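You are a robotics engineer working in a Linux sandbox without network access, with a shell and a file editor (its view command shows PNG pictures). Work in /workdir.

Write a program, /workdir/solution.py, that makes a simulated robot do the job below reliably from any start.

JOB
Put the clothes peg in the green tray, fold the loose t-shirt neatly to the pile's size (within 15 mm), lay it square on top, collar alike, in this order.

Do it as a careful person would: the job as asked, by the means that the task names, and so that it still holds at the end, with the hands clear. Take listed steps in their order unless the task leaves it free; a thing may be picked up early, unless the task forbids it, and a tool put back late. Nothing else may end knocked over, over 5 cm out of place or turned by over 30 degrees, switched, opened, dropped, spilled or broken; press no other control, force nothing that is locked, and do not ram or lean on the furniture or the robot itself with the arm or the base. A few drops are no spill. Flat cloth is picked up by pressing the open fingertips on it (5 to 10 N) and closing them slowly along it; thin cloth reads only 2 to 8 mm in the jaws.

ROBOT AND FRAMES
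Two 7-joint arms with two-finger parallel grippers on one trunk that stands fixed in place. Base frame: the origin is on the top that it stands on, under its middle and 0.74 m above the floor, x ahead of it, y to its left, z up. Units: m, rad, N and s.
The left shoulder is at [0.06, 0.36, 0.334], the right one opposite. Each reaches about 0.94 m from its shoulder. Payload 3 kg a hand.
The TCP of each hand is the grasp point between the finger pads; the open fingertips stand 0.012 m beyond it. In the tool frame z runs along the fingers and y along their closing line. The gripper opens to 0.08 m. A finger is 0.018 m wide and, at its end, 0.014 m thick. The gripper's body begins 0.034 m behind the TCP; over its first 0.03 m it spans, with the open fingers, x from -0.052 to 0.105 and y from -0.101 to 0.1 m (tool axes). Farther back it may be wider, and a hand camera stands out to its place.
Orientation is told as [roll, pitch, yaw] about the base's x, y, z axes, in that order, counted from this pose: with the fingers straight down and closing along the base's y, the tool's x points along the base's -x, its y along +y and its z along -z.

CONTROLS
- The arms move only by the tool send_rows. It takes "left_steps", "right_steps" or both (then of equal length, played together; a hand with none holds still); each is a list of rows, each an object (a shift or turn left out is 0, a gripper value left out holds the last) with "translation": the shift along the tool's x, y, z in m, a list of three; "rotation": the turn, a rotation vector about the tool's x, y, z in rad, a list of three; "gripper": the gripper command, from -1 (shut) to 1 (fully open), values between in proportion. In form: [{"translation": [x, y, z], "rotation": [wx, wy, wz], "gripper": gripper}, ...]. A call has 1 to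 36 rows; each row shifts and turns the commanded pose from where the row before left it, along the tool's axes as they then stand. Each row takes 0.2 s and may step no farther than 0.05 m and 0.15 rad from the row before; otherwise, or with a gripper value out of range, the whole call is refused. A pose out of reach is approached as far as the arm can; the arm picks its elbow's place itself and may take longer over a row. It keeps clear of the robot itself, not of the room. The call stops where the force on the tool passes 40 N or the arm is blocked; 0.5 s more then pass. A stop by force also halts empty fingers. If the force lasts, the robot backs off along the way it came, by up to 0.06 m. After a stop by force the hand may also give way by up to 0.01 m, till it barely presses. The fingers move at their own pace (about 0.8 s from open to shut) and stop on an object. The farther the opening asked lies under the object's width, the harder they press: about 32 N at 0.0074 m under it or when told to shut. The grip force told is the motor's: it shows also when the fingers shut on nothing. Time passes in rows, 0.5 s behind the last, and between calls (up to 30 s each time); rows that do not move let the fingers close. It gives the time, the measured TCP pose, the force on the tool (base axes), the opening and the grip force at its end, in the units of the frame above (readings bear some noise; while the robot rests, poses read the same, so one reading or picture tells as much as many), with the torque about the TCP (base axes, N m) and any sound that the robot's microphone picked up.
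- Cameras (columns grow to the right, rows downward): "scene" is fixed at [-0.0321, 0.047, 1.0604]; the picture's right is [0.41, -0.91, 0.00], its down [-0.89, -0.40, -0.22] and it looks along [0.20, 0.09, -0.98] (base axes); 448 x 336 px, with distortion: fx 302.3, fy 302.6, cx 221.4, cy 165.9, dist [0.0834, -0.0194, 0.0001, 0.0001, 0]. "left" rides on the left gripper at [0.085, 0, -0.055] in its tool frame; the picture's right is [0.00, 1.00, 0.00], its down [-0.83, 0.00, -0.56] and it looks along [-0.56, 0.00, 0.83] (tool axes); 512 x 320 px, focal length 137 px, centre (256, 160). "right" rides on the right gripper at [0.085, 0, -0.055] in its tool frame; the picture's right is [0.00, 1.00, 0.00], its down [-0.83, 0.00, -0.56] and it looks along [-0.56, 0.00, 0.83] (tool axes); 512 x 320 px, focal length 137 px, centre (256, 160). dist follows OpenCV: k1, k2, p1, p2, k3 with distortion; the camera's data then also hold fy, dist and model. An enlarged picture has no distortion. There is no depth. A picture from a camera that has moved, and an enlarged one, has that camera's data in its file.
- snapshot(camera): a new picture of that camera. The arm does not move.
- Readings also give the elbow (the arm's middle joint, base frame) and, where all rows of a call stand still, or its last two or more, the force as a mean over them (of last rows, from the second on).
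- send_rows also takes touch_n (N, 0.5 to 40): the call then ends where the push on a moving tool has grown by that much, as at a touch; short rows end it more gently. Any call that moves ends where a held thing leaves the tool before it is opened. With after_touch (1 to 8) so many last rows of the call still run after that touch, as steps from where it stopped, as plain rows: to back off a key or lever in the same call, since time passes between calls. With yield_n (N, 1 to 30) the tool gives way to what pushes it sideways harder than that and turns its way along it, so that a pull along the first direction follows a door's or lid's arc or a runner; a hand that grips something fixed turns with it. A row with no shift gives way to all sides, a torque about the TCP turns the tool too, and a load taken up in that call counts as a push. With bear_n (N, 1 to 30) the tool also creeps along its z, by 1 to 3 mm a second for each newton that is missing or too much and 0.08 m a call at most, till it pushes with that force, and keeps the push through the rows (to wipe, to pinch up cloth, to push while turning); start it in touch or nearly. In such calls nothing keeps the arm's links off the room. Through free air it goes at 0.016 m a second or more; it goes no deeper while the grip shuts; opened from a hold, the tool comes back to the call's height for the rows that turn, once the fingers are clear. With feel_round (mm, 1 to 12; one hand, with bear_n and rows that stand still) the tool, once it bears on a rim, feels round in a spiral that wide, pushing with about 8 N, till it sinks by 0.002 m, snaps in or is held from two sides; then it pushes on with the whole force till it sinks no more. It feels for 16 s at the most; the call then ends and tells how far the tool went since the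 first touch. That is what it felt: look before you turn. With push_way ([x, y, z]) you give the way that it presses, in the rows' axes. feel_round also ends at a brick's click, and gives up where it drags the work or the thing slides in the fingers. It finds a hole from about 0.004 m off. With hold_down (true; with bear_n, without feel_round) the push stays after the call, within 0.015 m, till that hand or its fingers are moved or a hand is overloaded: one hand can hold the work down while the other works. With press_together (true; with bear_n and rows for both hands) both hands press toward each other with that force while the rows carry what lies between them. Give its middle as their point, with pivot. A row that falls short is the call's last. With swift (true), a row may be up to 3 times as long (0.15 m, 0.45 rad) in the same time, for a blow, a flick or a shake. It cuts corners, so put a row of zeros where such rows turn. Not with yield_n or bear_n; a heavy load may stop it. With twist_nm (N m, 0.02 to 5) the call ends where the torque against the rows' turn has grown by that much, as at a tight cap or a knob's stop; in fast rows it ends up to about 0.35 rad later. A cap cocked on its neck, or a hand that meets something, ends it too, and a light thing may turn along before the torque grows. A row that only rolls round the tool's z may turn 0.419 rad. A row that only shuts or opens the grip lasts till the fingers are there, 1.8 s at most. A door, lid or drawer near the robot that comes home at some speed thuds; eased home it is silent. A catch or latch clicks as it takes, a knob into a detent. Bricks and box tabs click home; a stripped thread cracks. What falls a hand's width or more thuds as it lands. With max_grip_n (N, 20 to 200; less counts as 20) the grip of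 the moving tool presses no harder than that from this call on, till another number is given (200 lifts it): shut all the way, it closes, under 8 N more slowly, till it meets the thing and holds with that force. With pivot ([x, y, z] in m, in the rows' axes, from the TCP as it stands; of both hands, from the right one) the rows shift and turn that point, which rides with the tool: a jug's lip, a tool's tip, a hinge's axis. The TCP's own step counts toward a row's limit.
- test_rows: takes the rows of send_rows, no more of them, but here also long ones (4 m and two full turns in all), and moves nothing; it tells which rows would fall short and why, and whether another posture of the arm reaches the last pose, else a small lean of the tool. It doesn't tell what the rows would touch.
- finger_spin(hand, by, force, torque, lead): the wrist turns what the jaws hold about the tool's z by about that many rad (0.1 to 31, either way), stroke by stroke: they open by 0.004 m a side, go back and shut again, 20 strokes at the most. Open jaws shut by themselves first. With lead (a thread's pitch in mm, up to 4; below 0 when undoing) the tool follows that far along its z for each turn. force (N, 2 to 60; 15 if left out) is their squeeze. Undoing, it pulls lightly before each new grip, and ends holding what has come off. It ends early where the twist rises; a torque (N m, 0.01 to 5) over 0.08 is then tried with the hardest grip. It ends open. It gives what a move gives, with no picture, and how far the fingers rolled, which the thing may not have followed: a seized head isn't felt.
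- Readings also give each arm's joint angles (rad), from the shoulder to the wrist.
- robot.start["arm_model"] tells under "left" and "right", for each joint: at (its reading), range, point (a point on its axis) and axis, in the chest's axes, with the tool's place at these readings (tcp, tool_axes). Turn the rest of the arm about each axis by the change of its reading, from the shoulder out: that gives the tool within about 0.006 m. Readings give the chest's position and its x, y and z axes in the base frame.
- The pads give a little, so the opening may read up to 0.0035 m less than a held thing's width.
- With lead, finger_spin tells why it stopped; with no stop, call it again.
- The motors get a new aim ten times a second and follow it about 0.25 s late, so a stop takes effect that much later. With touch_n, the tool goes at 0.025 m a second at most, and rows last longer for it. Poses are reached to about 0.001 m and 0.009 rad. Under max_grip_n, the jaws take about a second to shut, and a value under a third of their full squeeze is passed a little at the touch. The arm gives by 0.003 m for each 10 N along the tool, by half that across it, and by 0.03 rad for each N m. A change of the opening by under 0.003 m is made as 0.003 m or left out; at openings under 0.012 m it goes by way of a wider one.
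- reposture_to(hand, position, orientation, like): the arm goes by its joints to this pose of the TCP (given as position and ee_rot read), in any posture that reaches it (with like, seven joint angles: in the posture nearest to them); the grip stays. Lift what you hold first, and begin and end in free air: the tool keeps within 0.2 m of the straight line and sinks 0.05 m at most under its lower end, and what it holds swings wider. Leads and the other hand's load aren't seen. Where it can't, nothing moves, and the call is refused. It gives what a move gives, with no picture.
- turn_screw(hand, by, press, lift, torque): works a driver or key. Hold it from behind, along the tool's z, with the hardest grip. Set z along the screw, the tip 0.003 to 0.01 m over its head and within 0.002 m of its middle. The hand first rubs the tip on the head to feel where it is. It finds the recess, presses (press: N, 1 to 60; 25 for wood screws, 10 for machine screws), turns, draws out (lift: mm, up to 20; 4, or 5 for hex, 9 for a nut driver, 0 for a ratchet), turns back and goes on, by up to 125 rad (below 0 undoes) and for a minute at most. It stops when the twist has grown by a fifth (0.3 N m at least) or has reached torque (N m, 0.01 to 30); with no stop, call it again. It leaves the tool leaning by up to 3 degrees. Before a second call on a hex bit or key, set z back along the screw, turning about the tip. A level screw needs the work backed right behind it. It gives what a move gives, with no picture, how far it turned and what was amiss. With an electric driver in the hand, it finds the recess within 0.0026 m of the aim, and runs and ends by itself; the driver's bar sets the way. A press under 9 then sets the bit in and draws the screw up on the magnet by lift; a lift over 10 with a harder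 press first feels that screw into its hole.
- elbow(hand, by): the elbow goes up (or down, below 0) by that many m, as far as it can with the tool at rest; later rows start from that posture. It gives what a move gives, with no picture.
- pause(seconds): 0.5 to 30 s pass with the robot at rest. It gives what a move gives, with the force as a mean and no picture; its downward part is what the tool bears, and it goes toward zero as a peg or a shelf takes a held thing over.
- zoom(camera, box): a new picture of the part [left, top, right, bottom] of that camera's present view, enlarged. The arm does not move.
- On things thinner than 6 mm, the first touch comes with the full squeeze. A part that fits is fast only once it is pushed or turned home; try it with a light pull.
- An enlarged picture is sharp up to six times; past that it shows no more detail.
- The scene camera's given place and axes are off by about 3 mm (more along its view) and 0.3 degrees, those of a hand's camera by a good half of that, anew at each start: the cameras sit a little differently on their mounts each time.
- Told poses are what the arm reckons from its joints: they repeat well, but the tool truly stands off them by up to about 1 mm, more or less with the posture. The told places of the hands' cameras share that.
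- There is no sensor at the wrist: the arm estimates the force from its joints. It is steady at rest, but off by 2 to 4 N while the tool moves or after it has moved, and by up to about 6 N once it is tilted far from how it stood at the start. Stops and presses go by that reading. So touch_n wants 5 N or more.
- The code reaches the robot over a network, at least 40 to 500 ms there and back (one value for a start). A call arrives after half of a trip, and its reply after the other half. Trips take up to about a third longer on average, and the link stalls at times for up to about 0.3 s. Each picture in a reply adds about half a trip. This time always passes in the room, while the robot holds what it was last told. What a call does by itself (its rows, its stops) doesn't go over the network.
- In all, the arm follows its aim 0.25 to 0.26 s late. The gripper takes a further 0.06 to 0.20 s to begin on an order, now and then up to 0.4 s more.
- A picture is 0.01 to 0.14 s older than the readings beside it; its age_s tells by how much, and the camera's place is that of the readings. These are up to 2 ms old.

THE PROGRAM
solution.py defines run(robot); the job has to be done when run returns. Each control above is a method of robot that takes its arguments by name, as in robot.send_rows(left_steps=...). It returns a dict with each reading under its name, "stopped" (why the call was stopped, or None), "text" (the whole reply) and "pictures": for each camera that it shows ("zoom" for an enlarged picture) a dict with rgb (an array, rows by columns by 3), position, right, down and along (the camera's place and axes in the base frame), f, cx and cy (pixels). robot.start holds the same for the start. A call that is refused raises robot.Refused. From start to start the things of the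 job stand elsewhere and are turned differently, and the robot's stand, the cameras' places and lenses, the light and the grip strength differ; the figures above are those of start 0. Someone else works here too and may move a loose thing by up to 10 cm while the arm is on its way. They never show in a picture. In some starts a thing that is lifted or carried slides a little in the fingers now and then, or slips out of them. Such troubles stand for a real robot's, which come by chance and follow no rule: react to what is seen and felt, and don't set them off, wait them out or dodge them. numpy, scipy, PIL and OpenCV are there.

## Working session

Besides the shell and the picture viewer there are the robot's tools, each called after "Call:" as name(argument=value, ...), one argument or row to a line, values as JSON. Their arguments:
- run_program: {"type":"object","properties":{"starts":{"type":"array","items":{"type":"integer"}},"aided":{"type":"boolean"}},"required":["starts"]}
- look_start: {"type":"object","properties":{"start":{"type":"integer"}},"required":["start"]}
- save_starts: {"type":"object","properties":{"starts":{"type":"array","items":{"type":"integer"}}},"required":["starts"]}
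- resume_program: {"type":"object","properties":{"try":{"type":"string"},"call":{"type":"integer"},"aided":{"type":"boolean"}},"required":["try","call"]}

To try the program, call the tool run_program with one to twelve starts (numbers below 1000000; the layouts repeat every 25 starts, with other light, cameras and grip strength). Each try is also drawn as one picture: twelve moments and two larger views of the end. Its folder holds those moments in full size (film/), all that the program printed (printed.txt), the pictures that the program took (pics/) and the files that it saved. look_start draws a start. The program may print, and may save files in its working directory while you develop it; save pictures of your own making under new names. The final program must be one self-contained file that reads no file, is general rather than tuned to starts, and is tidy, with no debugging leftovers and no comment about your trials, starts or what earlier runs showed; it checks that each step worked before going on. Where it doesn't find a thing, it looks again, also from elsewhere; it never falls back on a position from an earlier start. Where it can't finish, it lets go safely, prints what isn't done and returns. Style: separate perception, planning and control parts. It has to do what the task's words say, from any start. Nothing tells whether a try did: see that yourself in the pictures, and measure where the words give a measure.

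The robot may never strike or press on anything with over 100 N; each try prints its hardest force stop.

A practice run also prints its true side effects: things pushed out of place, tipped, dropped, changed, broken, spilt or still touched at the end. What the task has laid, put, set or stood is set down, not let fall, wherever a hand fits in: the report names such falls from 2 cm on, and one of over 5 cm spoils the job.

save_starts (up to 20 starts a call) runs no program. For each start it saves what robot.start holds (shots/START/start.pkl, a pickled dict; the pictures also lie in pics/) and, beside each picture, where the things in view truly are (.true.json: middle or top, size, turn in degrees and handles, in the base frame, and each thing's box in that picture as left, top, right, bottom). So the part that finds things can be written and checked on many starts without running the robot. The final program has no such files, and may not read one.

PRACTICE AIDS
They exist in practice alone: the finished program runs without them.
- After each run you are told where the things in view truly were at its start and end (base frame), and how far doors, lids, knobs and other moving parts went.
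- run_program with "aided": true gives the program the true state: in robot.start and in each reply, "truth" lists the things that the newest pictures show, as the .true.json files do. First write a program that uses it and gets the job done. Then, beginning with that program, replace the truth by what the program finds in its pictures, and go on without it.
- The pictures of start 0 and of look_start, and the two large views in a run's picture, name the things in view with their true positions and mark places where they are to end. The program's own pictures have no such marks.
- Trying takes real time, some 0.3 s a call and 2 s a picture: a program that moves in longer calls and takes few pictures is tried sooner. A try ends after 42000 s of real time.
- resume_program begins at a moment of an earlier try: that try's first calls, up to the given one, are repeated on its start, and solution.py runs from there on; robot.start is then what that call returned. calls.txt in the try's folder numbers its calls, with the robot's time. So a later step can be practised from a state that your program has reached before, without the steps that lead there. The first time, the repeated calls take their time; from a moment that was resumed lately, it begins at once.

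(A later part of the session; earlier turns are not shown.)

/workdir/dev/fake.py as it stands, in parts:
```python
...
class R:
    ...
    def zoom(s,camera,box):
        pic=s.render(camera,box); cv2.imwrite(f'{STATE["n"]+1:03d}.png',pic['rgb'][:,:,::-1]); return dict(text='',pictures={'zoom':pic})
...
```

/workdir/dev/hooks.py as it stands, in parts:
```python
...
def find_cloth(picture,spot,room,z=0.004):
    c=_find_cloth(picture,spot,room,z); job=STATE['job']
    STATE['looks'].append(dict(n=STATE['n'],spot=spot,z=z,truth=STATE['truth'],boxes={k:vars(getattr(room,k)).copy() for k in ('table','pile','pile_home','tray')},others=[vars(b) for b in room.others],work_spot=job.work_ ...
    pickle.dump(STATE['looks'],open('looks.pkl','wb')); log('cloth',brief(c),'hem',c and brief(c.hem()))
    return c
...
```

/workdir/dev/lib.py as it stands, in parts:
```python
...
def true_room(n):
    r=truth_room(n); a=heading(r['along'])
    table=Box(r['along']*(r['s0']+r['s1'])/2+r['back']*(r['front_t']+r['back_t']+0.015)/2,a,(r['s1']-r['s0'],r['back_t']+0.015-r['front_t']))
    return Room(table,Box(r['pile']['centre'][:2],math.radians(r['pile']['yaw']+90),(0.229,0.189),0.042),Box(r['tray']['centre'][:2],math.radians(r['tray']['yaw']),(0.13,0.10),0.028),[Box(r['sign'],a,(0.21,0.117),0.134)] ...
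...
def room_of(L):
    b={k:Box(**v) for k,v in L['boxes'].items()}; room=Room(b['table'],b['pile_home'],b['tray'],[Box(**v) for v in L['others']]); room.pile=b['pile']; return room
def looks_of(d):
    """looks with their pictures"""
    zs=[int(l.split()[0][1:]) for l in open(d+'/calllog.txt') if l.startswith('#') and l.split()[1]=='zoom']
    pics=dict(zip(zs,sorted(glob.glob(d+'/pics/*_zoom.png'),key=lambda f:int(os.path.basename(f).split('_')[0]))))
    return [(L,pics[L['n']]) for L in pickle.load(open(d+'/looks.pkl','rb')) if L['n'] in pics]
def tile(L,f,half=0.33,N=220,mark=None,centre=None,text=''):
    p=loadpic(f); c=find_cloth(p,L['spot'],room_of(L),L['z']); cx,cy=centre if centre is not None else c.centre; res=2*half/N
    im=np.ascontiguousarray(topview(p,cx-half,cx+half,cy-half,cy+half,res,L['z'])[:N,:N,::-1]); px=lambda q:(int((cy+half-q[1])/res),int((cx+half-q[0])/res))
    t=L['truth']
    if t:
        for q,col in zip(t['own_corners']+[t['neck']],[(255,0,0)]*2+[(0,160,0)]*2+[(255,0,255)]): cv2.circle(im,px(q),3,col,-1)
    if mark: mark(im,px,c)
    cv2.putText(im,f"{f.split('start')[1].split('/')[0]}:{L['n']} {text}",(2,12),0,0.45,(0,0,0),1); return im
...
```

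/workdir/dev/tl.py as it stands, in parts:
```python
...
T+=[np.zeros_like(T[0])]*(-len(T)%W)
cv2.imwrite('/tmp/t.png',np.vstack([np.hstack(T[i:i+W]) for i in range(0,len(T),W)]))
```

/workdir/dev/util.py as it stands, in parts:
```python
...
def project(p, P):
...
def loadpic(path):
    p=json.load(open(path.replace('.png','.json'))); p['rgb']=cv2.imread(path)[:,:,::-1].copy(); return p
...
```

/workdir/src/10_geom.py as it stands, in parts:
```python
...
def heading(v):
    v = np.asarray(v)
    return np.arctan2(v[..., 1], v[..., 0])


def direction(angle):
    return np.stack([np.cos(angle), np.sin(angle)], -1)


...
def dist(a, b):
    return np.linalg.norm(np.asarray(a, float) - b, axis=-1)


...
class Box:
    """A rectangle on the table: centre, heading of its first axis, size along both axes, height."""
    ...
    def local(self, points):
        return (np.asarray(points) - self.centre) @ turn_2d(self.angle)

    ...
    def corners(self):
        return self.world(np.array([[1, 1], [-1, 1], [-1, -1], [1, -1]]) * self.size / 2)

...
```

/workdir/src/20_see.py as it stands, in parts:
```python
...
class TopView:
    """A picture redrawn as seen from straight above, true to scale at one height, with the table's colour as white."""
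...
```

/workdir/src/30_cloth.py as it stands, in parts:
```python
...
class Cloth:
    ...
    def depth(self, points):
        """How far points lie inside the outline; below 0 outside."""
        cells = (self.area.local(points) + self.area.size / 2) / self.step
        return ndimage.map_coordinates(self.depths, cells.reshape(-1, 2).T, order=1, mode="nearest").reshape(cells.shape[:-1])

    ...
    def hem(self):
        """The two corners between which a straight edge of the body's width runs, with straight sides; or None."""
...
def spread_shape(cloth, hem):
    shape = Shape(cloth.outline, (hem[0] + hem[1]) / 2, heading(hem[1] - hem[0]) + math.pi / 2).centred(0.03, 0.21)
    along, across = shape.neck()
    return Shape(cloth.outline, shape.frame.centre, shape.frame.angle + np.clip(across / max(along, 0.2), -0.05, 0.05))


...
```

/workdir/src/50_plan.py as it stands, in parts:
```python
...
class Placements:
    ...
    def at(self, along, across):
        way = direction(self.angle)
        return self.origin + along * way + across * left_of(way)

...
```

```bash
cd /workdir; cat src/40_arm.py
```

```text
# ================================================================ planning: arms

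HAND_BALLS = np.array([(0.0, 0.0, -0.075, 0.055), (0.0, 0.065, -0.07, 0.042), (0.0, -0.065, -0.07, 0.042),
                       (0.08, 0.0, -0.065, 0.032), (0.0, 0.0, -0.14, 0.055), (0.0, 0.0, -0.22, 0.06)])
# Balls along the links: the joint they belong to, how far back along the link, how far inward along its axis, radius.
LINK_BALLS = np.array([(1, 0.0, 0.07, 0.06), (1, 0.0, -0.07, 0.06), (1, -0.12, 0.0, 0.058), (1, -0.23, 0.0, 0.058),
                       (3, 0.0, 0.056, 0.058), (3, 0.0, -0.056, 0.058), (5, 0.29, 0.0, 0.06), (5, 0.2, 0.04, 0.052),
                       (5, 0.1, 0.085, 0.042), (5, 0.0, 0.075, 0.055), (5, 0.0, 0.0, 0.055)])
BALL_RADII, LINKS = np.r_[LINK_BALLS[:, 3], HAND_BALLS[:, 3]], len(LINK_BALLS)
HAND_UNDERSIDE = np.array([(0.02, 0.1, -0.036), (-0.02, 0.1, -0.036), (0.02, -0.1, -0.036), (-0.02, -0.1, -0.036),
                           (-0.052, 0.0, -0.036), (0.105, 0.02, -0.038), (0.105, -0.02, -0.038)])
POST_FOOT, POST_RADIUS, POST_LEAN, BASE_RADIUS = np.array([0.0, 0.0]), 0.045, 0.23, 0.085
COMFORT = 0.03

PINCHING = (0.0, 0.5, 0.2)
SETTING_DOWN = (0.25, 0.5, 0.35)
LOW = (0.45, 0.7, 0.5)
LEANING = (0.35, 0.7, 0.4)
ALOFT = (0.8, 0.9, 0.7)
RIGID = (0.0, 0.0, 0.0)


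class Arm:
    """Kinematics of one arm, for many postures at once, and the least-motion rule by which it follows rows."""

    def __init__(self, hand, model, chest):
        self.sense = -1 if hand == "left" else 1
        self.shoulder = SHOULDER[hand]
        self.zero = np.array(model["at"])
        self.limits = np.array(model["range"])
        self.points = np.array(model["point"]) + chest
        self.axes = unit(model["axis"])
        self.skew = np.cross(np.eye(3), self.axes[:, None])
        self.tcp = np.array(model["tcp"]) + chest
        self.tool = np.array(model["tool_axes"]).T

    def forward(self, joints):
        """Points on the joints' axes, these axes, the TCP and the tool's axes."""
        change = (joints - self.zero)[..., None, None]
        steps = np.eye(3) + np.sin(change) * self.skew + (1 - np.cos(change)) * (self.skew @ self.skew)
        turn, shift, points, axes = np.eye(3), np.zeros(joints.shape[:-1] + (3,)), [], []
        for i in range(7):
            points.append(turn @ self.points[i] + shift)
            turn = turn @ steps[..., i, :, :]
            axes.append(turn @ self.axes[i])
            shift = points[i] - turn @ self.points[i]
        return np.stack(points, -2), np.stack(axes, -2), turn @ self.tcp + shift, turn @ self.tool

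    def follow(self, joints, position, goal_axes, rounds=2):
        for _ in range(rounds):
            points, axes, tcp, tool = self.forward(joints)
            jacobian = np.concatenate([np.cross(axes, tcp[..., None, :] - points), axes], -1)
            error = np.concatenate([position - tcp, np.cross(tool, goal_axes, axis=-2).sum(-1) / 2], -1)
            step = np.linalg.solve(jacobian.swapaxes(-1, -2) @ jacobian + 1e-4 * np.eye(6), error[..., None])
            step = (jacobian @ step)[..., 0]
            joints = joints + step / np.maximum(np.abs(step).max(-1, keepdims=True) / 0.4, 1)
        return joints

    def posture(self, poses):
        """Joint angles for these poses with the elbow up."""
        bearing = heading(poses[..., :2] - self.shoulder)
        joints = np.zeros(poses.shape[:-1] + (7,)) + [0, 0, 0, 2.1, 0, 1.04, 0]
        joints[..., 0], joints[..., 6] = self.sense * bearing, self.sense * (bearing - poses[..., 5])
        return self.follow(joints, poses[..., :3], tool_axes(poses[..., 3:]), rounds=7)

    def easy_posture(self, poses):
        """The same with the wrist wound the better way."""
        middle = heading(poses[..., :2] - self.shoulder)[..., None] + 0.78 * self.sense
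        return self.posture(np.concatenate([poses[..., :5], middle + wrap(poses[..., 5:] - middle)], -1))

    def pose_at(self, joints):
        _, _, tcp, tool = self.forward(joints)
        angles = Rotation.from_matrix(tool @ FINGERS_DOWN).as_euler("xyz")
        return np.r_[tcp, angles[:2], self.yaw_of(joints, angles[2])]

    def yaw_of(self, joints, yaw):
        """The yaw counted through as the wrist's joints have turned."""
        rough = self.sense * (joints[0] + joints[2] - joints[6] - joints[4] * math.cos(joints[5]))
        return rough + wrap(yaw - rough)

    def shape(self, joints):
        """Centres of the balls that stand in for links and hand, points under the hand's body, and the TCP."""
        points, axes, tcp, tool = self.forward(joints)
        joint, back, inward = LINK_BALLS[:, 0].astype(int), LINK_BALLS[:, 1:2], LINK_BALLS[:, 2:3]
        links = points[..., joint, :] + self.sense * (inward * axes[..., joint, :] - back * axes[..., np.minimum(joint + 1, 4), :])
        on_tool = lambda local: tcp[..., None, :] + local @ tool.swapaxes(-1, -2)
        return np.concatenate([links, on_tool(HAND_BALLS[:, :3])], -2), on_tool(HAND_UNDERSIDE), tcp


def tip_rise(pitch):
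    """How much higher a leaning hand has to be for its fingertips to stand as low as an upright one's."""
    return 0.009 * abs(math.sin(pitch)) - 0.012 * (1 - math.cos(pitch))


def cut(waypoints, counts):
    """Divides each leg of waypoints (..., n, 6) into that many equal steps; the first waypoint stays."""
    at = np.r_[0, np.concatenate([i + np.arange(1, n + 1) / n for i, n in enumerate(counts)] or [[]])]
    weights = np.maximum(1 - np.abs(at[:, None] - np.arange(waypoints.shape[-2])), 0)
    return weights @ waypoints


def steps_needed(paths, step, turn):
    legs = np.abs(np.diff(np.stack(list(paths)), axis=1))
    need = np.maximum(np.linalg.norm(legs[..., :3], axis=-1) / step, np.linalg.norm(legs[..., 3:], axis=-1) / turn)
    return np.maximum(np.ceil(need.max(0) - 0.01), 1).astype(int)


def likely_lean(hand, paths):
    """A first guess at the roll and pitch by which a hand reaches far out or close in, and avoids the other one."""
    path = paths[hand]
    out = path[:, :2] - SHOULDER[hand]
    lean = unit(out) * np.interp(dist(out, 0), (0.18, 0.33, 0.74, 0.9), (-0.55, 0, 0, 0.75))[:, None]
    if len(paths) == 2:
        across = paths[OTHER[hand]][:, :2] - path[:, :2]
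        lean += unit(across) * np.interp(dist(across, 0), (0.1, 0.22), (0.3, 0))[:, None]
    ahead = direction(path[:, 5])
    return np.stack([(lean * left_of(ahead)).sum(-1), -(lean * ahead).sum(-1)], -1)


class ArmPlanner:
    """Chooses how the hands lean and turn along given paths so that the arms stay clear of everything."""

    def __init__(self, arms, room):
        self.arms, self.room = arms, room
        self.random = np.random.default_rng(0)

    def room_spare(self, hand, joints, balls, underside):
        """Room to spare (m) between one arm and the things around it, one figure per kind of thing."""
        limits, flat, z = self.arms[hand].limits, balls[..., :2], balls[..., 2]
        column = lambda centre, top: np.hypot(dist(flat, centre), np.maximum(z - top, 0)) - BALL_RADII
        before_limit = np.minimum(joints - limits[:, 0], limits[:, 1] - joints) - 0.055
        spare = [self.room.wall_gap(flat) - BALL_RADII - 0.028,
                 column(POST_FOOT, 0.1) - 0.034,
                 np.hypot(flat[..., 0] + POST_LEAN * (z - 0.11), flat[..., 1]) - BALL_RADII - 0.036,
                 column(SHOULDER[OTHER[hand]], 0.3) - BASE_RADIUS - 0.018,
                 column(SHOULDER[hand], 0.34)[..., LINKS - 2:] - BASE_RADIUS - 0.022,
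                 z[..., :LINKS] - BALL_RADII[:LINKS] - 0.05,
                 2 * (underside[..., 2] - 0.018),
                 np.minimum(0.2 * before_limit, 0.6 * before_limit)]
        for thing in self.room.things():
            spare.append(np.maximum(thing.gap(underside[..., :2]) - 0.02, 4 * (underside[..., 2] - thing.height - 0.004)))
            if thing.height > 0.08:
                spare.append(np.hypot(np.maximum(thing.gap(flat), 0), np.maximum(z - thing.height, 0)) - BALL_RADII - 0.02)
        return np.stack([s.min(-1) for s in spare], -1)

    def spare(self, joints, goals=None):
        """Room to spare for postures of both arms; a TCP short of its goal counts as lack of room."""
        balls, parts = {}, []
        for hand in joints:
            balls[hand], underside, tcp = self.arms[hand].shape(joints[hand])
            if goals is None or hand in goals:
                parts.append(self.room_spare(hand, joints[hand], balls[hand], underside))
            if goals and hand in goals:
                short = dist(tcp, goals[hand])[..., None]
                parts.append(np.maximum(2 * COMFORT - 15 * short, 0.008 - 2 * short))
        if len(balls) == 2:
            a, b = balls.values()
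            squares = (a * a).sum(-1)[..., None] + (b * b).sum(-1)[..., None, :] - 2 * a @ b.swapaxes(-1, -2)
            gaps = np.sqrt(np.maximum(squares, 0)) - BALL_RADII[:, None] - BALL_RADII
            parts.append(gaps.min((-1, -2))[..., None] - 0.012)
        shape = np.broadcast_shapes(*[p.shape[:-1] for p in parts])
        return np.concatenate([np.broadcast_to(p, shape + p.shape[-1:]) for p in parts], -1)

    def rehearse(self, joints, tracks):
        """Room to spare along tracks (tries, steps, 6). An arm without joints starts with its elbow up."""
        trails = {hand: q for hand, q in joints.items() if hand not in tracks}
        for hand, track in tracks.items():
            arm, axes, trail = self.arms[hand], tool_axes(track[..., 3:]), []
            q = np.tile(joints[hand], (len(track), 1)) if hand in joints else arm.posture(track[:, 0])
            for i in range(track.shape[1]):
                q = arm.follow(q, track[:, i, :3], axes[:, i])
                trail.append(q)
            trails[hand] = np.stack(trail, 1)
        return self.spare(trails, {hand: track[..., :3] for hand, track in tracks.items()})

    def route(self, joints, paths, slack, twist=0.0, either_way=True):
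        """Bends the waypoints' angles within slack, and turns each hand by up to twist over its whole path.

        With either_way, a hand without joints may also be half a turn round.
        Returns the waypoints and the least room to spare along them."""
        paths = {hand: np.array(path, float) for hand, path in paths.items()}
        slack, counts = np.array([*slack, (0, 0, twist)], float), steps_needed(paths.values(), 0.07, 0.35)
        options = []
        for hand, path in paths.items():
            turned = path[:, 5] - heading(path[:, :2] - SHOULDER[hand])
            middle = round((0.78 * self.arms[hand].sense - turned.mean()) / math.pi - 0.5)
            options.append([0] if hand in joints else [m for m in (middle, middle + 1) if either_way or m % 2 == 0])
        turns = np.repeat(list(itertools.product(*options)), 2, axis=0)
        bends, weights = np.zeros(turns.shape + slack.shape), np.r_[np.ones(len(slack) - 1), 0.4 * len(slack)][:, None]
        for i, hand in enumerate(paths):
            guess = (likely_lean(hand, paths) - paths[hand][:, 3:5]) / np.maximum(slack[:-1, :2], 1e-3) * (slack[:-1, :2] > 0)
            bends[::2, i, :-1, :2] = np.clip(guess, -1, 1) * (1 - 2 * (turns[::2, i, None, None] % 2))
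        for generation in itertools.count():
            tries = {hand: np.tile(path, (len(turns), 1, 1)) for hand, path in paths.items()}
            for i, hand in enumerate(paths):
                tries[hand][..., 3:5] *= 1 - 2 * (turns[:, i, None, None] % 2)
                tries[hand][..., 3:] += bends[:, i, :-1] * slack[:-1] + bends[:, i, -1:] * slack[-1]
                tries[hand][..., 5] += math.pi * turns[:, i, None]
            spare = self.rehearse(joints, {hand: cut(t, counts) for hand, t in tries.items()})
            lack = np.maximum(1 - spare / COMFORT, 0) ** 2 + 4 * np.maximum(0.2 - spare / COMFORT, 0) ** 2
            cost = lack.max(1).sum(-1) + lack.mean(1).sum(-1) + 0.6 * (weights * bends ** 2).sum((1, 3)).mean(-1)
            order = np.argsort(cost)[:12]
            least = float(spare[order[0]].min())
            hopeless = least < -0.1 + 0.004 * generation and generation >= 4
            if cost[order[0]] < 0.15 or not slack.any() or hopeless or generation >= (8 if least > 0.008 else 18):
                return {hand: t[order[0]] for hand, t in tries.items()}, least
            parents = order[(self.random.random((72, len(paths))) ** 2 * len(order)).astype(int)]
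            columns = np.arange(len(paths))
            noise = self.random.normal(size=(72, len(paths)) + slack.shape)
            noise[:, :, :-1] = ndimage.gaussian_filter1d(noise[:, :, :-1], 0.8, axis=2) + 0.5 * self.random.normal(
                size=noise[:, :, :1].shape)
            spread = 0.7 * 0.86 ** generation * self.random.random((72, len(paths), 1, 3))
            turns = np.concatenate([turns[order], turns[parents, columns]])
            bends = np.concatenate([bends[order], np.clip(0.97 * bends[parents, columns] + spread * noise, -1, 1)])

    def spare_for(self, moves, part=slice(None)):
        """The room that the best of some two-handed moves leaves over a part of its waypoints."""
        best = -1.0
        for move in moves:
            paths, slack = move.in_full()
            if best < 0.008:
                best = max(best, self.route({}, {hand: path[part] for hand, path in paths.items()}, slack[part], move.twist)[1])
        return best

    def choose(self, moves, staying=None, enough=0.008, most=12):
        """The first of the moves that has enough room, or else the one with most.

        Returns it with its waypoints and the postures of the arms that have no part in it."""
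        best = (-0.006, None)
        for move in itertools.islice(moves, most):
            paths, slack = move.in_full()
            idle = staying or {OTHER[hand]: self.park(OTHER[hand], path[1, :2], self.arms[hand].easy_posture(path))
                               for hand, path in paths.items() if OTHER[hand] not in paths}
            route, spare = self.route(idle, paths, slack, move.twist, move.either_way)
            if spare > best[0]:
                best = (spare, (move, route, idle))
            if spare > enough:
                break
        if best[1] is None:
            raise NoRoom("there is no room for the arms to make a move")
        return best[1]

    def standing_spare(self, poses):
        """Room to spare for one arm or both at each of many poses."""
        poses = {hand: np.array(some, float) for hand, some in poses.items()}
        return self.spare({hand: self.arms[hand].easy_posture(some) for hand, some in poses.items()},
                          {hand: some[..., :3] for hand, some in poses.items()}).min(-1)

    def swing_spare(self, joints, hand, goal):
        """Least room to spare while one arm goes to a posture by its joints, leaving out tight ends."""
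        trail = joints[hand] + np.linspace(0, 1, 21)[:, None] * (goal - joints[hand])
        tcp = self.arms[hand].forward(trail)[2]
        spare = self.spare({**joints, hand: trail}, {hand: tcp})
        sag = tcp[:, 2].min() - min(tcp[0, 2], tcp[-1, 2], 0.13) + 0.04
        return min(float((spare - np.minimum(spare[[0, -1]].min(0) - 0.004, 0)).min()), sag)

    def park(self, hand, spot, busy):
        """A posture that keeps the arm clear of the room and of the other arm's busy postures, and away from a spot."""
        arm = self.arms[hand]
        poses = np.array([pose(arm.shoulder + reach * direction(bearing), z, bearing)
                          for bearing in -arm.sense * np.linspace(-1.2, 2.2, 18)
                          for reach, z in ((0.42, 0.3), (0.52, 0.3), (0.33, 0.36), (0.36, 0.6))])
        postures = arm.posture(poses)
        spare = self.spare({hand: postures[:, None], OTHER[hand]: busy[None]}, {hand: poses[:, None, :3]}).min(1)
        outwards = -arm.sense * wrap(poses[:, 5] - heading(spot - arm.shoulder))
        return postures[np.argmax(60 * np.minimum(spare.min(-1), 0.02) + 15 * np.minimum(spare[:, -1], 0.1)
                                  - np.abs(outwards - 1.45) - poses[:, 2])]

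    def viewpoint(self, spot, height, hands, staying):
        """A hand and a posture in which its camera looks down on a spot, from as near that height as can be."""
        options = np.array(list(itertools.product(np.linspace(-1.5, 1.5, 7), (0.0, 0.06, 0.12), (0.0, 0.06, 0.12, 0.2, -0.06))))
        best = []
        for hand in hands:
            bearing = heading(spot - SHOULDER[hand])
            poses = np.array([pose(spot + 0.04 * direction(bearing + turn) - back * direction(bearing), height - lower,
                                   bearing + turn, pitch=0.25) for turn, lower, back in options])
            postures = self.arms[hand].posture(poses)
            spare = self.spare({**staying, hand: postures}, {hand: poses[:, :3]}).min(-1)
            cost = np.abs(options) @ [0.02, 1.5, 1.0] - 30 * np.minimum(spare, COMFORT)
            best.append((cost.min(), hand, postures[cost.argmin()]))
        return min(best, key=lambda option: option[0])[1:]

    def way_out(self, joints, hand, start, height, wanted):
        """Waypoints on which a hand rises to a height and draws back till its arm has the room wanted."""
        shifts = np.vstack([(0, 0), *[reach * direction(np.arange(8) * math.pi / 4) for reach in (0.07, 0.15)]])
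        first = raised(start, max(start[2], 0.08))
        paths = np.array([[start, first, pose(start[:2] + shift, height, start[5] + turn, lean * start[4], lean * start[3])]
                          for shift in shifts for lean in (1.0, 0.4) for turn in (0.0, 0.5, -0.5)])
        spare = self.rehearse(joints, {hand: cut(paths, [1, 5])})
        on_way = (spare - np.minimum(spare[:, :1] - 0.004, 0)).min((1, 2))
        effort = np.abs(paths[:, 2] - raised(start, height)) @ [0.08, 0.08, 0, 0.005, 0.005, 0.008]
        return paths[np.argmax(2 * np.minimum(on_way, 0.004) + np.minimum(spare[:, -1].min(-1), wanted) - effort), 1:]

    def swing_path(self, hand, start, goal):
        """The waypoints that the hand passes when its arm goes from one posture to another by the joints."""
        return [self.arms[hand].pose_at(start + share * (goal - start)) for share in np.linspace(0.125, 1, 8)]

    def detours(self, hand, posture):
        """Postures higher than this one and swung away from the other arm."""
        arm = self.arms[hand]
        at = arm.pose_at(posture)
        bearing, reach = heading(at[:2] - arm.shoulder), np.clip(dist(at[:2], arm.shoulder), 0.4, 0.6)
        poses = np.array([pose(arm.shoulder + reach * direction(bearing - arm.sense * swing), 0.3,
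                               bearing - arm.sense * swing + 0.7 * (at[5] - bearing)) for swing in (0.0, 0.5, 1.0)])
        postures = arm.posture(poses)
        return list(postures[self.spare({hand: postures}, {hand: poses[:, :3]}).min(-1) > 0])

    def transit(self, joints, goals, barred, least):
        """The shortest series of one-arm swings (hand, posture) to the goals, or None; an arm without a goal stays."""
        stops = {hand: [joints[hand]] for hand in HANDS}
        for hand, goal in goals.items():
            if np.abs(goal - joints[hand]).max() > 0.03:
                stops[hand].append(goal)
        end = tuple(len(stops[hand]) - 1 for hand in HANDS)
        for hand in goals:
            stops[hand] += [detour for stop in stops[hand] for detour in self.detours(hand, stop)]
        postures = lambda state: {hand: stops[hand][i] for hand, i in zip(HANDS, state)}
        queue, reached = [(0.0, (0, 0), ())], set()
        while queue:
            cost, state, moves = heapq.heappop(queue)
            if state in reached:
                continue
            if moves:
                before, hand = moves[-1]
                goal = postures(state)[hand]
                if any(hand == h and np.abs(np.r_[before_q - np.r_[tuple(postures(before).values())], q - goal]).max() < 0.1
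                       for h, before_q, q in barred) or self.swing_spare(postures(before), hand, goal) < least:
                    continue
            reached.add(state)
            if state == end:
                states = [before for before, _ in moves[1:]] + [state]
                return [(hand, postures(after)[hand]) for (_, hand), after in zip(moves, states)]
            for side, hand in enumerate(HANDS):
                for i, stop in enumerate(stops[hand]):
                    after = (i, state[1]) if side == 0 else (state[0], i)
                    if after not in reached:
                        length = 1 + 0.2 * np.abs(stop - stops[hand][state[side]]).max()
                        heapq.heappush(queue, (cost + length, after, moves + ((state, hand),)))
        return None
```

```bash
cd /workdir/dev; cat > hemv.py <<'EOF'
from lib import *
T=[]
for a in sys.argv[2:]:
    s,n=a.split(':')
    L,f=[x for x in looks_of(f'/workdir/runs/{sys.argv[1]}_start{s}') if x[0]['n']==int(n)][0]
    p=loadpic(f); c=find_cloth(p,L['spot'],room_of(L),L['z']); sh=spread_shape(c,c.hem())
    area=Box(sh.at(0.21,0),sh.frame.angle+math.pi,(0.52,0.54)); v=TopView(p,area,0.004,0.0013)
    col,row,_=project(p,np.insert(v.points,2,0.004,axis=-1)); im=cv2.remap(np.asarray(p['rgb']),col,row,cv2.INTER_CUBIC)[...,::-1].copy()
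    t=L['truth']
    for q,cl in zip(t['own_corners']+[t['neck']],[(255,0,0)]*2+[(0,160,0)]*2+[(255,0,255)]):
        r,cc=(area.local(q[:2])+area.size/2)/v.step; cv2.circle(im,(int(cc),int(r)),3,cl,-1)
    cv2.putText(im,f"{a} {t['top_z']} {t['lies_open']}",(2,12),0,0.45,(0,0,0),1); T.append(im[:398,:414])
T+=[np.zeros_like(T[0])]*(-len(T)%4)
cv2.imwrite('/tmp/t.png',np.vstack([np.hstack(T[i:i+4]) for i in range(0,len(T),4)]))
EOF
python3 hemv.py 049 31:124 28:126 35:151 37:224 33:203 33:221 48:164 37:190
```

```text
(no output)
```

View /tmp/t.png

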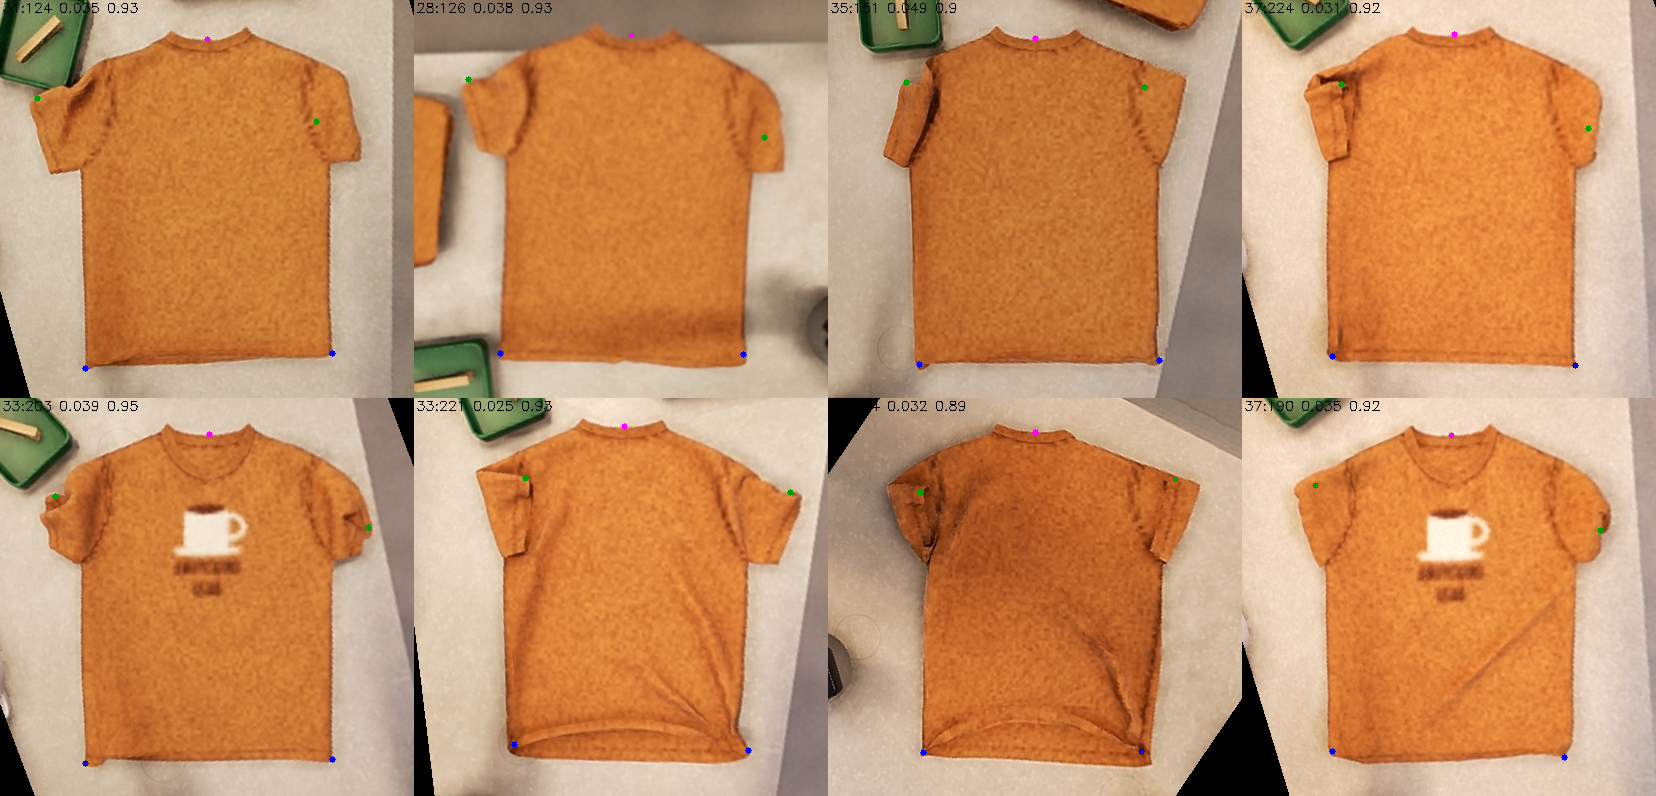

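```bash
cd /workdir/dev; cat > pz.py <<'EOF'
import re,glob,sys,numpy as np
R=[]
for f in sorted(glob.glob(f'../runs/{sys.argv[1]}_*/calllog.txt')):
    last={}; prev={}; op=''; t=0
    for l in open(f):
        m=re.match(r'\s+(left|right) p=(\[.*?\]) rot=(\[.*?\]) F=(\[.*?\]) w=(\S+)',l)
        if m: prev[m[1]]=last.get(m[1]); last[m[1]]=(eval(m[2]),eval(m[3]),eval(m[4]),float(m[5]))
        if l.startswith('#'): t=float(l.split('real ')[1].split('s')[0])
        if '] > ' in l and 'set_down' not in l: op=l.split('> ')[1].split()[0][:6]
        if '] shut' in l and op!='carry_':
            for h in eval(l.split('shut ')[1]): R.append((op,prev[h][3],prev[h][0][2],abs(prev[h][1][1]),abs(prev[h][1][0]),prev[h][2][2],last[h][0][2],last[h][2][2],last[h][3],t))
for op in sorted({r[0] for r in R}):
    for retry in (0,1):
        A=np.array([r[1:] for r in R if r[0]==op and (r[1]>0.037)==retry])
        if not len(A): continue
        for lo,hi in ((0,.1),(.1,.25),(.25,1)):
            B=A[(A[:,2]>=lo)&(A[:,2]<hi)]
            if len(B): print(op,retry,f'pitch<{hi} n={len(B)} z={B[:,1].mean():.4f} F={B[:,4].mean():.1f} | z={B[:,5].mean():.4f} F={B[:,6].mean():.1f}±{B[:,6].std():.1f} t={B[:,8].mean():.0f} w=',*np.sort(B[:,7]*1e4).round().astype(int))
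EOF
python3 pz.py 049
```

```text
drag_p 0 pitch<0.25 n=3 z=0.0200 F=8.9 | z=0.0198 F=8.0±2.1 t=189 w= 61 79 86
drag_p 0 pitch<1 n=1 z=0.0200 F=2.4 | z=0.0198 F=2.3±0.0 t=137 w= 34
fold_a 0 pitch<0.1 n=3 z=0.0159 F=3.9 | z=0.0158 F=3.9±1.5 t=79 w= 17 20 25
fold_a 0 pitch<0.25 n=11 z=0.0173 F=3.6 | z=0.0172 F=4.3±1.2 t=105 w= 0 0 0 17 20 25 27 32 32 34 67
fold_a 0 pitch<1 n=6 z=0.0179 F=3.2 | z=0.0177 F=3.4±1.4 t=69 w= 14 19 22 25 29 30
fold_a 1 pitch<0.25 n=3 z=0.0172 F=5.8 | z=0.0170 F=6.6±0.4 t=133 w= 34 34 41
hang_a 0 pitch<0.1 n=23 z=0.0170 F=5.1 | z=0.0167 F=6.1±3.1 t=68 w= 0 0 0 14 16 16 17 18 19 19 20 21 22 26 27 27 30 30 31 33 34 58 75
hang_a 0 pitch<0.25 n=13 z=0.0172 F=4.2 | z=0.0171 F=4.0±1.9 t=72 w= 0 0 14 17 17 26 28 29 29 30 31 31 31
hang_a 0 pitch<1 n=6 z=0.0184 F=3.6 | z=0.0181 F=5.0±3.8 t=71 w= 18 23 24 34 34 71
hang_a 1 pitch<0.1 n=3 z=0.0168 F=1.8 | z=0.0165 F=4.7±5.0 t=36 w= 0 38 41
hang_a 1 pitch<0.25 n=2 z=0.0181 F=6.6 | z=0.0182 F=8.4±1.0 t=183 w= 34 39
lay_by 0 pitch<0.1 n=22 z=0.0160 F=2.2 | z=0.0158 F=2.6±2.0 t=65 w= 0 0 13 13 18 18 20 21 21 22 22 26 27 29 29 30 31 31 34 34 42 49
lay_by 0 pitch<0.25 n=14 z=0.0168 F=1.9 | z=0.0166 F=2.7±0.8 t=59 w= 0 0 16 17 18 19 19 19 20 20 23 25 34 36
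lay_by 0 pitch<1 n=8 z=0.0175 F=1.8 | z=0.0174 F=3.0±1.1 t=65 w= 0 12 17 23 25 25 27 34
lay_by 1 pitch<0.1 n=2 z=0.0160 F=4.3 | z=0.0158 F=6.8±2.0 t=166 w= 29 33
lay_by 1 pitch<0.25 n=2 z=0.0157 F=2.8 | z=0.0158 F=2.6±2.0 t=212 w= 36 37
lay_by 1 pitch<1 n=1 z=0.0180 F=4.0 | z=0.0178 F=10.5±0.0 t=56 w= 34
spread 0 pitch<0.1 n=6 z=0.0169 F=2.2 | z=0.0169 F=3.0±2.4 t=92 w= 0 18 21 26 37 72
spread 0 pitch<0.25 n=12 z=0.0167 F=2.6 | z=0.0167 F=2.6±2.3 t=93 w= 0 0 19 24 26 27 29 29 30 30 31 34
spread 0 pitch<1 n=10 z=0.0178 F=1.9 | z=0.0177 F=3.1±2.3 t=78 w= 19 21 25 29 30 31 32 34 70 79
spread 1 pitch<0.1 n=1 z=0.0156 F=3.0 | z=0.0152 F=3.8±0.0 t=223 w= 39
spread 1 pitch<0.25 n=2 z=0.0161 F=3.5 | z=0.0158 F=5.7±0.9 t=207 w= 31 35
take_o 0 pitch<0.1 n=1 z=0.0622 F=9.0 | z=0.0625 F=8.5±0.0 t=66 w= 29
```

```bash
cd /workdir; grep -v TRUTH runs/049_start27/calllog.txt | sed -n '/^#80 /,/^#89 /p' | grep -v TEXT | sed 's/ F=.*J=/ J=/' | cut -c1-170; grep -v TRUTH runs/049_start48/calllog.txt | sed -n '/^#70 /,/^#71 /p' | cut -c1-250 | tail -4; cat runs/049_*/calllog.txt | grep "route refit" | awk '{print $3}' | sed 's/@/ /; s/:/ /' | awk '$3<-0.004' | sort | tr '\n' ';'; cd dev; python3 - <<'EOF'
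from lib import *
for d in sorted(glob.glob('../runs/04[789]_*')):
    s=int(d.split('start')[1])
    try: L=pickle.load(open(d+'/looks.pkl','rb'))[0]
    except: continue
    r=room_of(L); t=true_room(s%25).others[0]
    if not r.others: print(s,'none'); continue
    o=min(r.others,key=lambda o:dist(o.centre,t.centre)); c=t.local(o.corners()); sg=np.sign(t.local(np.array([0.35,0.1])))
    near=(c*sg).max(0)-t.size/2; far=(-c*sg).max(0)-t.size/2
    print(s,len(r.others),'near',near,'far',far)
EOF
```

```text
#80 send_rows 14 cpu 0.0 real 60.3s t=129.6
    right p=[0.549, -0.0406, 0.2197] rot=[-0.113, 0.279, 2.004] J=[0.984, 0.239, -0.358, 2.108, -0.305, 0.777, -1.164]
#81 reposture_to left cpu 0.0 real 48.4s t=132.9
    left p=[0.5007, 0.2094, 0.3052] rot=[-0.003, 0.246, 0.129] J=[0.267, -0.086, 0.023, 2.206, 0.11, 1.248, 0.374]
#82 snapshot left cpu 0.0 real 1.7s t=None
#83 zoom left cpu 0.0 real 1.6s t=None
[83 8m] cloth Cloth([0.494 0.149],area 0.055,print True,whole True) hem None
[83 8m] choose [0.026] 1 {'left': ([0.378, 0.271], [0.378, 0.271])}
#84 reposture_to left cpu 0.1 real 73.9s t=138.5
    left p=[0.3786, 0.271, 0.13] rot=[-0.147, -0.347, 2.882] J=[0.354, -0.051, -0.033, 2.702, -0.169, 0.853, -2.971]
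#85 send_rows 3 cpu 0.0 real 16.3s t=139.6
    left p=[0.3784, 0.271, 0.0563] rot=[0.003, -0.183, 2.791] J=[0.311, 0.136, -0.033, 2.806, -0.014, 0.382, -3.203]
#86 send_rows 3 cpu 0.0 real 19.2s t=140.8
    left p=[0.3778, 0.2711, 0.0168] rot=[0.003, -0.183, 2.791] J=[0.253, 0.291, 0.01, 2.775, -0.063, 0.258, -3.166]
#87 send_rows 5 cpu 0.0 real 44.7s t=143.2
    left p=[0.3779, 0.2711, 0.0165] rot=[0.002, -0.181, 2.791] J=[0.255, 0.293, 0.01, 2.775, -0.063, 0.257, -3.164]
[87 10m] shut {'left': 0.0026}
    route refit l.limit@4/10:-0.278 r.pole@8/10:-0.040
    route refit l.limit@5/10:-0.393 r.pole@10/10:-0.028
    route refit l.limit@5/10:-0.240 l.reach@10/10:-0.015
[87 10m] ! hang_and_spread there is no room for the arms to make a move
[87 10m] > set_down  [0.343 0.157]
#88 reposture_to left cpu 1.2 real 113.9s t=147.8
[88 12m] STOPPED reposture_to stopped (left hand): the force on the tool passed its limit at 56 N (the readings are from after the stop); the commanded pose is now the me
    left p=[0.4373, 0.5289, 0.1943] rot=[-0.011, -0.068, -0.677] J=[-0.391, -0.173, -0.044, 2.679, 0.099, 0.616, -1.192]
#89 send_rows 16 cpu 0.0 real 96.3s t=151.5
    route choose arms@1/3:-0.001
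[70 12m] choose [-0.001, -0.001] 2 {'right': ([0.469, -0.013], [0.469, -0.013])}
[70 12m] TRANSIT 0.0 {'left': array([ 0.546,  0.027,  0.22 , -0.078,  0.208, -2.431]), 'right': array([ 0.373, -0.172,  0.305, -0.006,  0.248, -0.853])} {'right': array([ 0.469, -0.013,  0.13 , -0.315,  0.565,  2.748])} 0
#71 send_rows 2 cpu 0.6 real 24.2s t=131.6
l.limit 4/10 -0.278;l.limit 5/10 -0.240;l.limit 5/10 -0.393;l.pole 10/11 -0.006;l.pole 10/11 -0.008;l.wall 1/9 -0.006;l.wall 1/9 -0.006;l.wall 1/9 -0.006;l.wall 3/11 -0.016;r.pole 7/8 -0.012;r.pole 8/8 -0.009;r.pole 8/8 -0.010;25 1 near [0.001 0.007] far [0.071 0.087]
27 2 near [0.026 0.017] far [0.08  0.073]
28 1 near [0.015 0.003] far [0.074 0.072]
29 1 near [0.022 0.025] far [0.056 0.075]
31 1 near [0.011 0.021] far [0.021 0.069]
32 1 near [0.022 0.031] far [0.105 0.059]
33 1 near [0.022 0.01 ] far [0.073 0.077]
34 1 near [0.022 0.038] far [0.087 0.077]
35 1 near [0.019 0.017] far [0.148 0.063]
37 1 near [0.025 0.039] far [0.039 0.062]
48 1 near [0.017 0.014] far [0.004 0.015]
5 1 near [-0.005  0.057] far [0.055 0.047]
```

```bash
cd /workdir/dev; cat > hs.py <<'EOF'
from lib import *
for d in sorted(glob.glob('../runs/0[3-9][0-9]_*')):
    if not os.path.exists(d+'/looks.pkl') or not glob.glob(d+'/pics/*zoom.png') or d.split('/')[-1]<sys.argv[1]: continue
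    for L,f in looks_of(d):
        if L['stage']!='lay_flat' or not L['truth']: continue
        c=find_cloth(loadpic(f),L['spot'],room_of(L),L['z'])
        if not c or not c.whole: continue
        h=c.hem()
        if not h: continue
        a,b=h; t=np.array(L['truth']['own_corners'])[:2,:2]
        err=min(max(dist(a,t[i]),dist(b,t[1-i])) for i in (0,1))
        slants, lengths = np.linspace(-0.35, 0.35, 15), np.linspace(0.02, 0.17, 10)
        sides = direction(heading(b - a) + math.pi / 2 + slants)[:, None] * lengths[:, None]
        M=[np.abs(c.depth(end + sides)).mean(-1) for end in (a,b)]
        al,ac=Box((a + b) / 2, heading(b - a) + math.pi / 2, (0, 0)).local(c.outline).T
        print(f"{d[8:11]}_{d.split('start')[1]}:{L['n']} err {err*1e3:.0f} w {dist(a,b)*1e3:.0f} edge {np.abs(c.depth(np.linspace(a,b,20))).mean()*1e3:.0f} sl {slants[M[0].argmin()]*100:.0f} {slants[M[1].argmin()]*100:.0f} sq {M[0][7]*1e3:.0f} {M[1][7]*1e3:.0f} sym {(ac.max()+ac.min())*1e3:.0f}")
EOF
python3 hs.py 03 | sort -k3 -n | paste - - ; ls ../runs/049_start34/pics | grep png | head -16 | tr '\n' ' '
```

```text
049_28:109 err 3 w 296 edge 3 sl 15 5 sq 16 3 sym 40	049_33:186 err 3 w 311 edge 2 sl 5 -10 sq 5 10 sym -9
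049_35:133 err 3 w 308 edge 7 sl 10 0 sq 12 2 sym 45	049_35:151 err 3 w 311 edge 3 sl 5 -5 sq 5 4 sym -6
049_33:203 err 4 w 314 edge 3 sl 5 -5 sq 5 5 sym -6	049_25:216 err 5 w 305 edge 4 sl 10 -5 sq 13 4 sym 14
049_31:106 err 5 w 302 edge 6 sl 10 -5 sq 10 7 sym -33	049_37:190 err 5 w 302 edge 7 sl 5 -10 sq 6 12 sym -13
049_37:224 err 5 w 314 edge 4 sl 10 0 sq 9 2 sym 18	049_48:203 err 5 w 309 edge 7 sl 0 -5 sq 2 8 sym 36
049_37:169 err 6 w 313 edge 4 sl 5 -5 sq 4 5 sym -14	049_48:188 err 6 w 313 edge 3 sl 0 0 sq 1 2 sym 49
049_31:124 err 7 w 312 edge 3 sl 0 -5 sq 2 7 sym 1	049_48:147 err 7 w 264 edge 8 sl 35 0 sq 36 2 sym 65
049_37:207 err 8 w 312 edge 6 sl 5 5 sq 4 6 sym 6	049_33:221 err 10 w 308 edge 9 sl 5 5 sq 8 8 sym -15
049_28:126 err 12 w 304 edge 4 sl 5 0 sq 9 2 sym 16	049_48:164 err 18 w 292 edge 4 sl 5 -5 sq 7 6 sym 17
049_29:95 err 23 w 300 edge 4 sl -10 -5 sq 12 6 sym -7	049_29:76 err 24 w 315 edge 10 sl 5 35 sq 4 46 sym 69
049_48:126 err 28 w 277 edge 5 sl -10 -30 sq 9 33 sym -15	049_29:126 err 32 w 283 edge 11 sl 5 -15 sq 5 17 sym 38
049_32:173 err 39 w 271 edge 6 sl 35 5 sq 40 6 sym 16	049_32:156 err 119 w 315 edge 3 sl -30 -35 sq 28 34 sym -73
049_32:118 err 133 w 327 edge 5 sl 35 35 sq 43 38 sym 108	049_32:135 err 134 w 310 edge 4 sl -25 -30 sq 24 28 sym -56
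049_29:174 err 200 w 349 edge 15 sl -35 -20 sq 29 19 sym -24	049_25:149 err 255 w 327 edge 18 sl -30 -25 sq 30 26 sym -43
049_32:190 err 325 w 338 edge 7 sl 35 -35 sq 34 29 sym 25	
000_left.png 000_right.png 000_scene.png 002_left.png 005_left.png 007_left.png 010_right.png 012_right.png 015_right.png 019_left.png 021_zoom.png 025_left.png 026_zoom.png 030_left.png 031_zoom.png 035_left.png 
```

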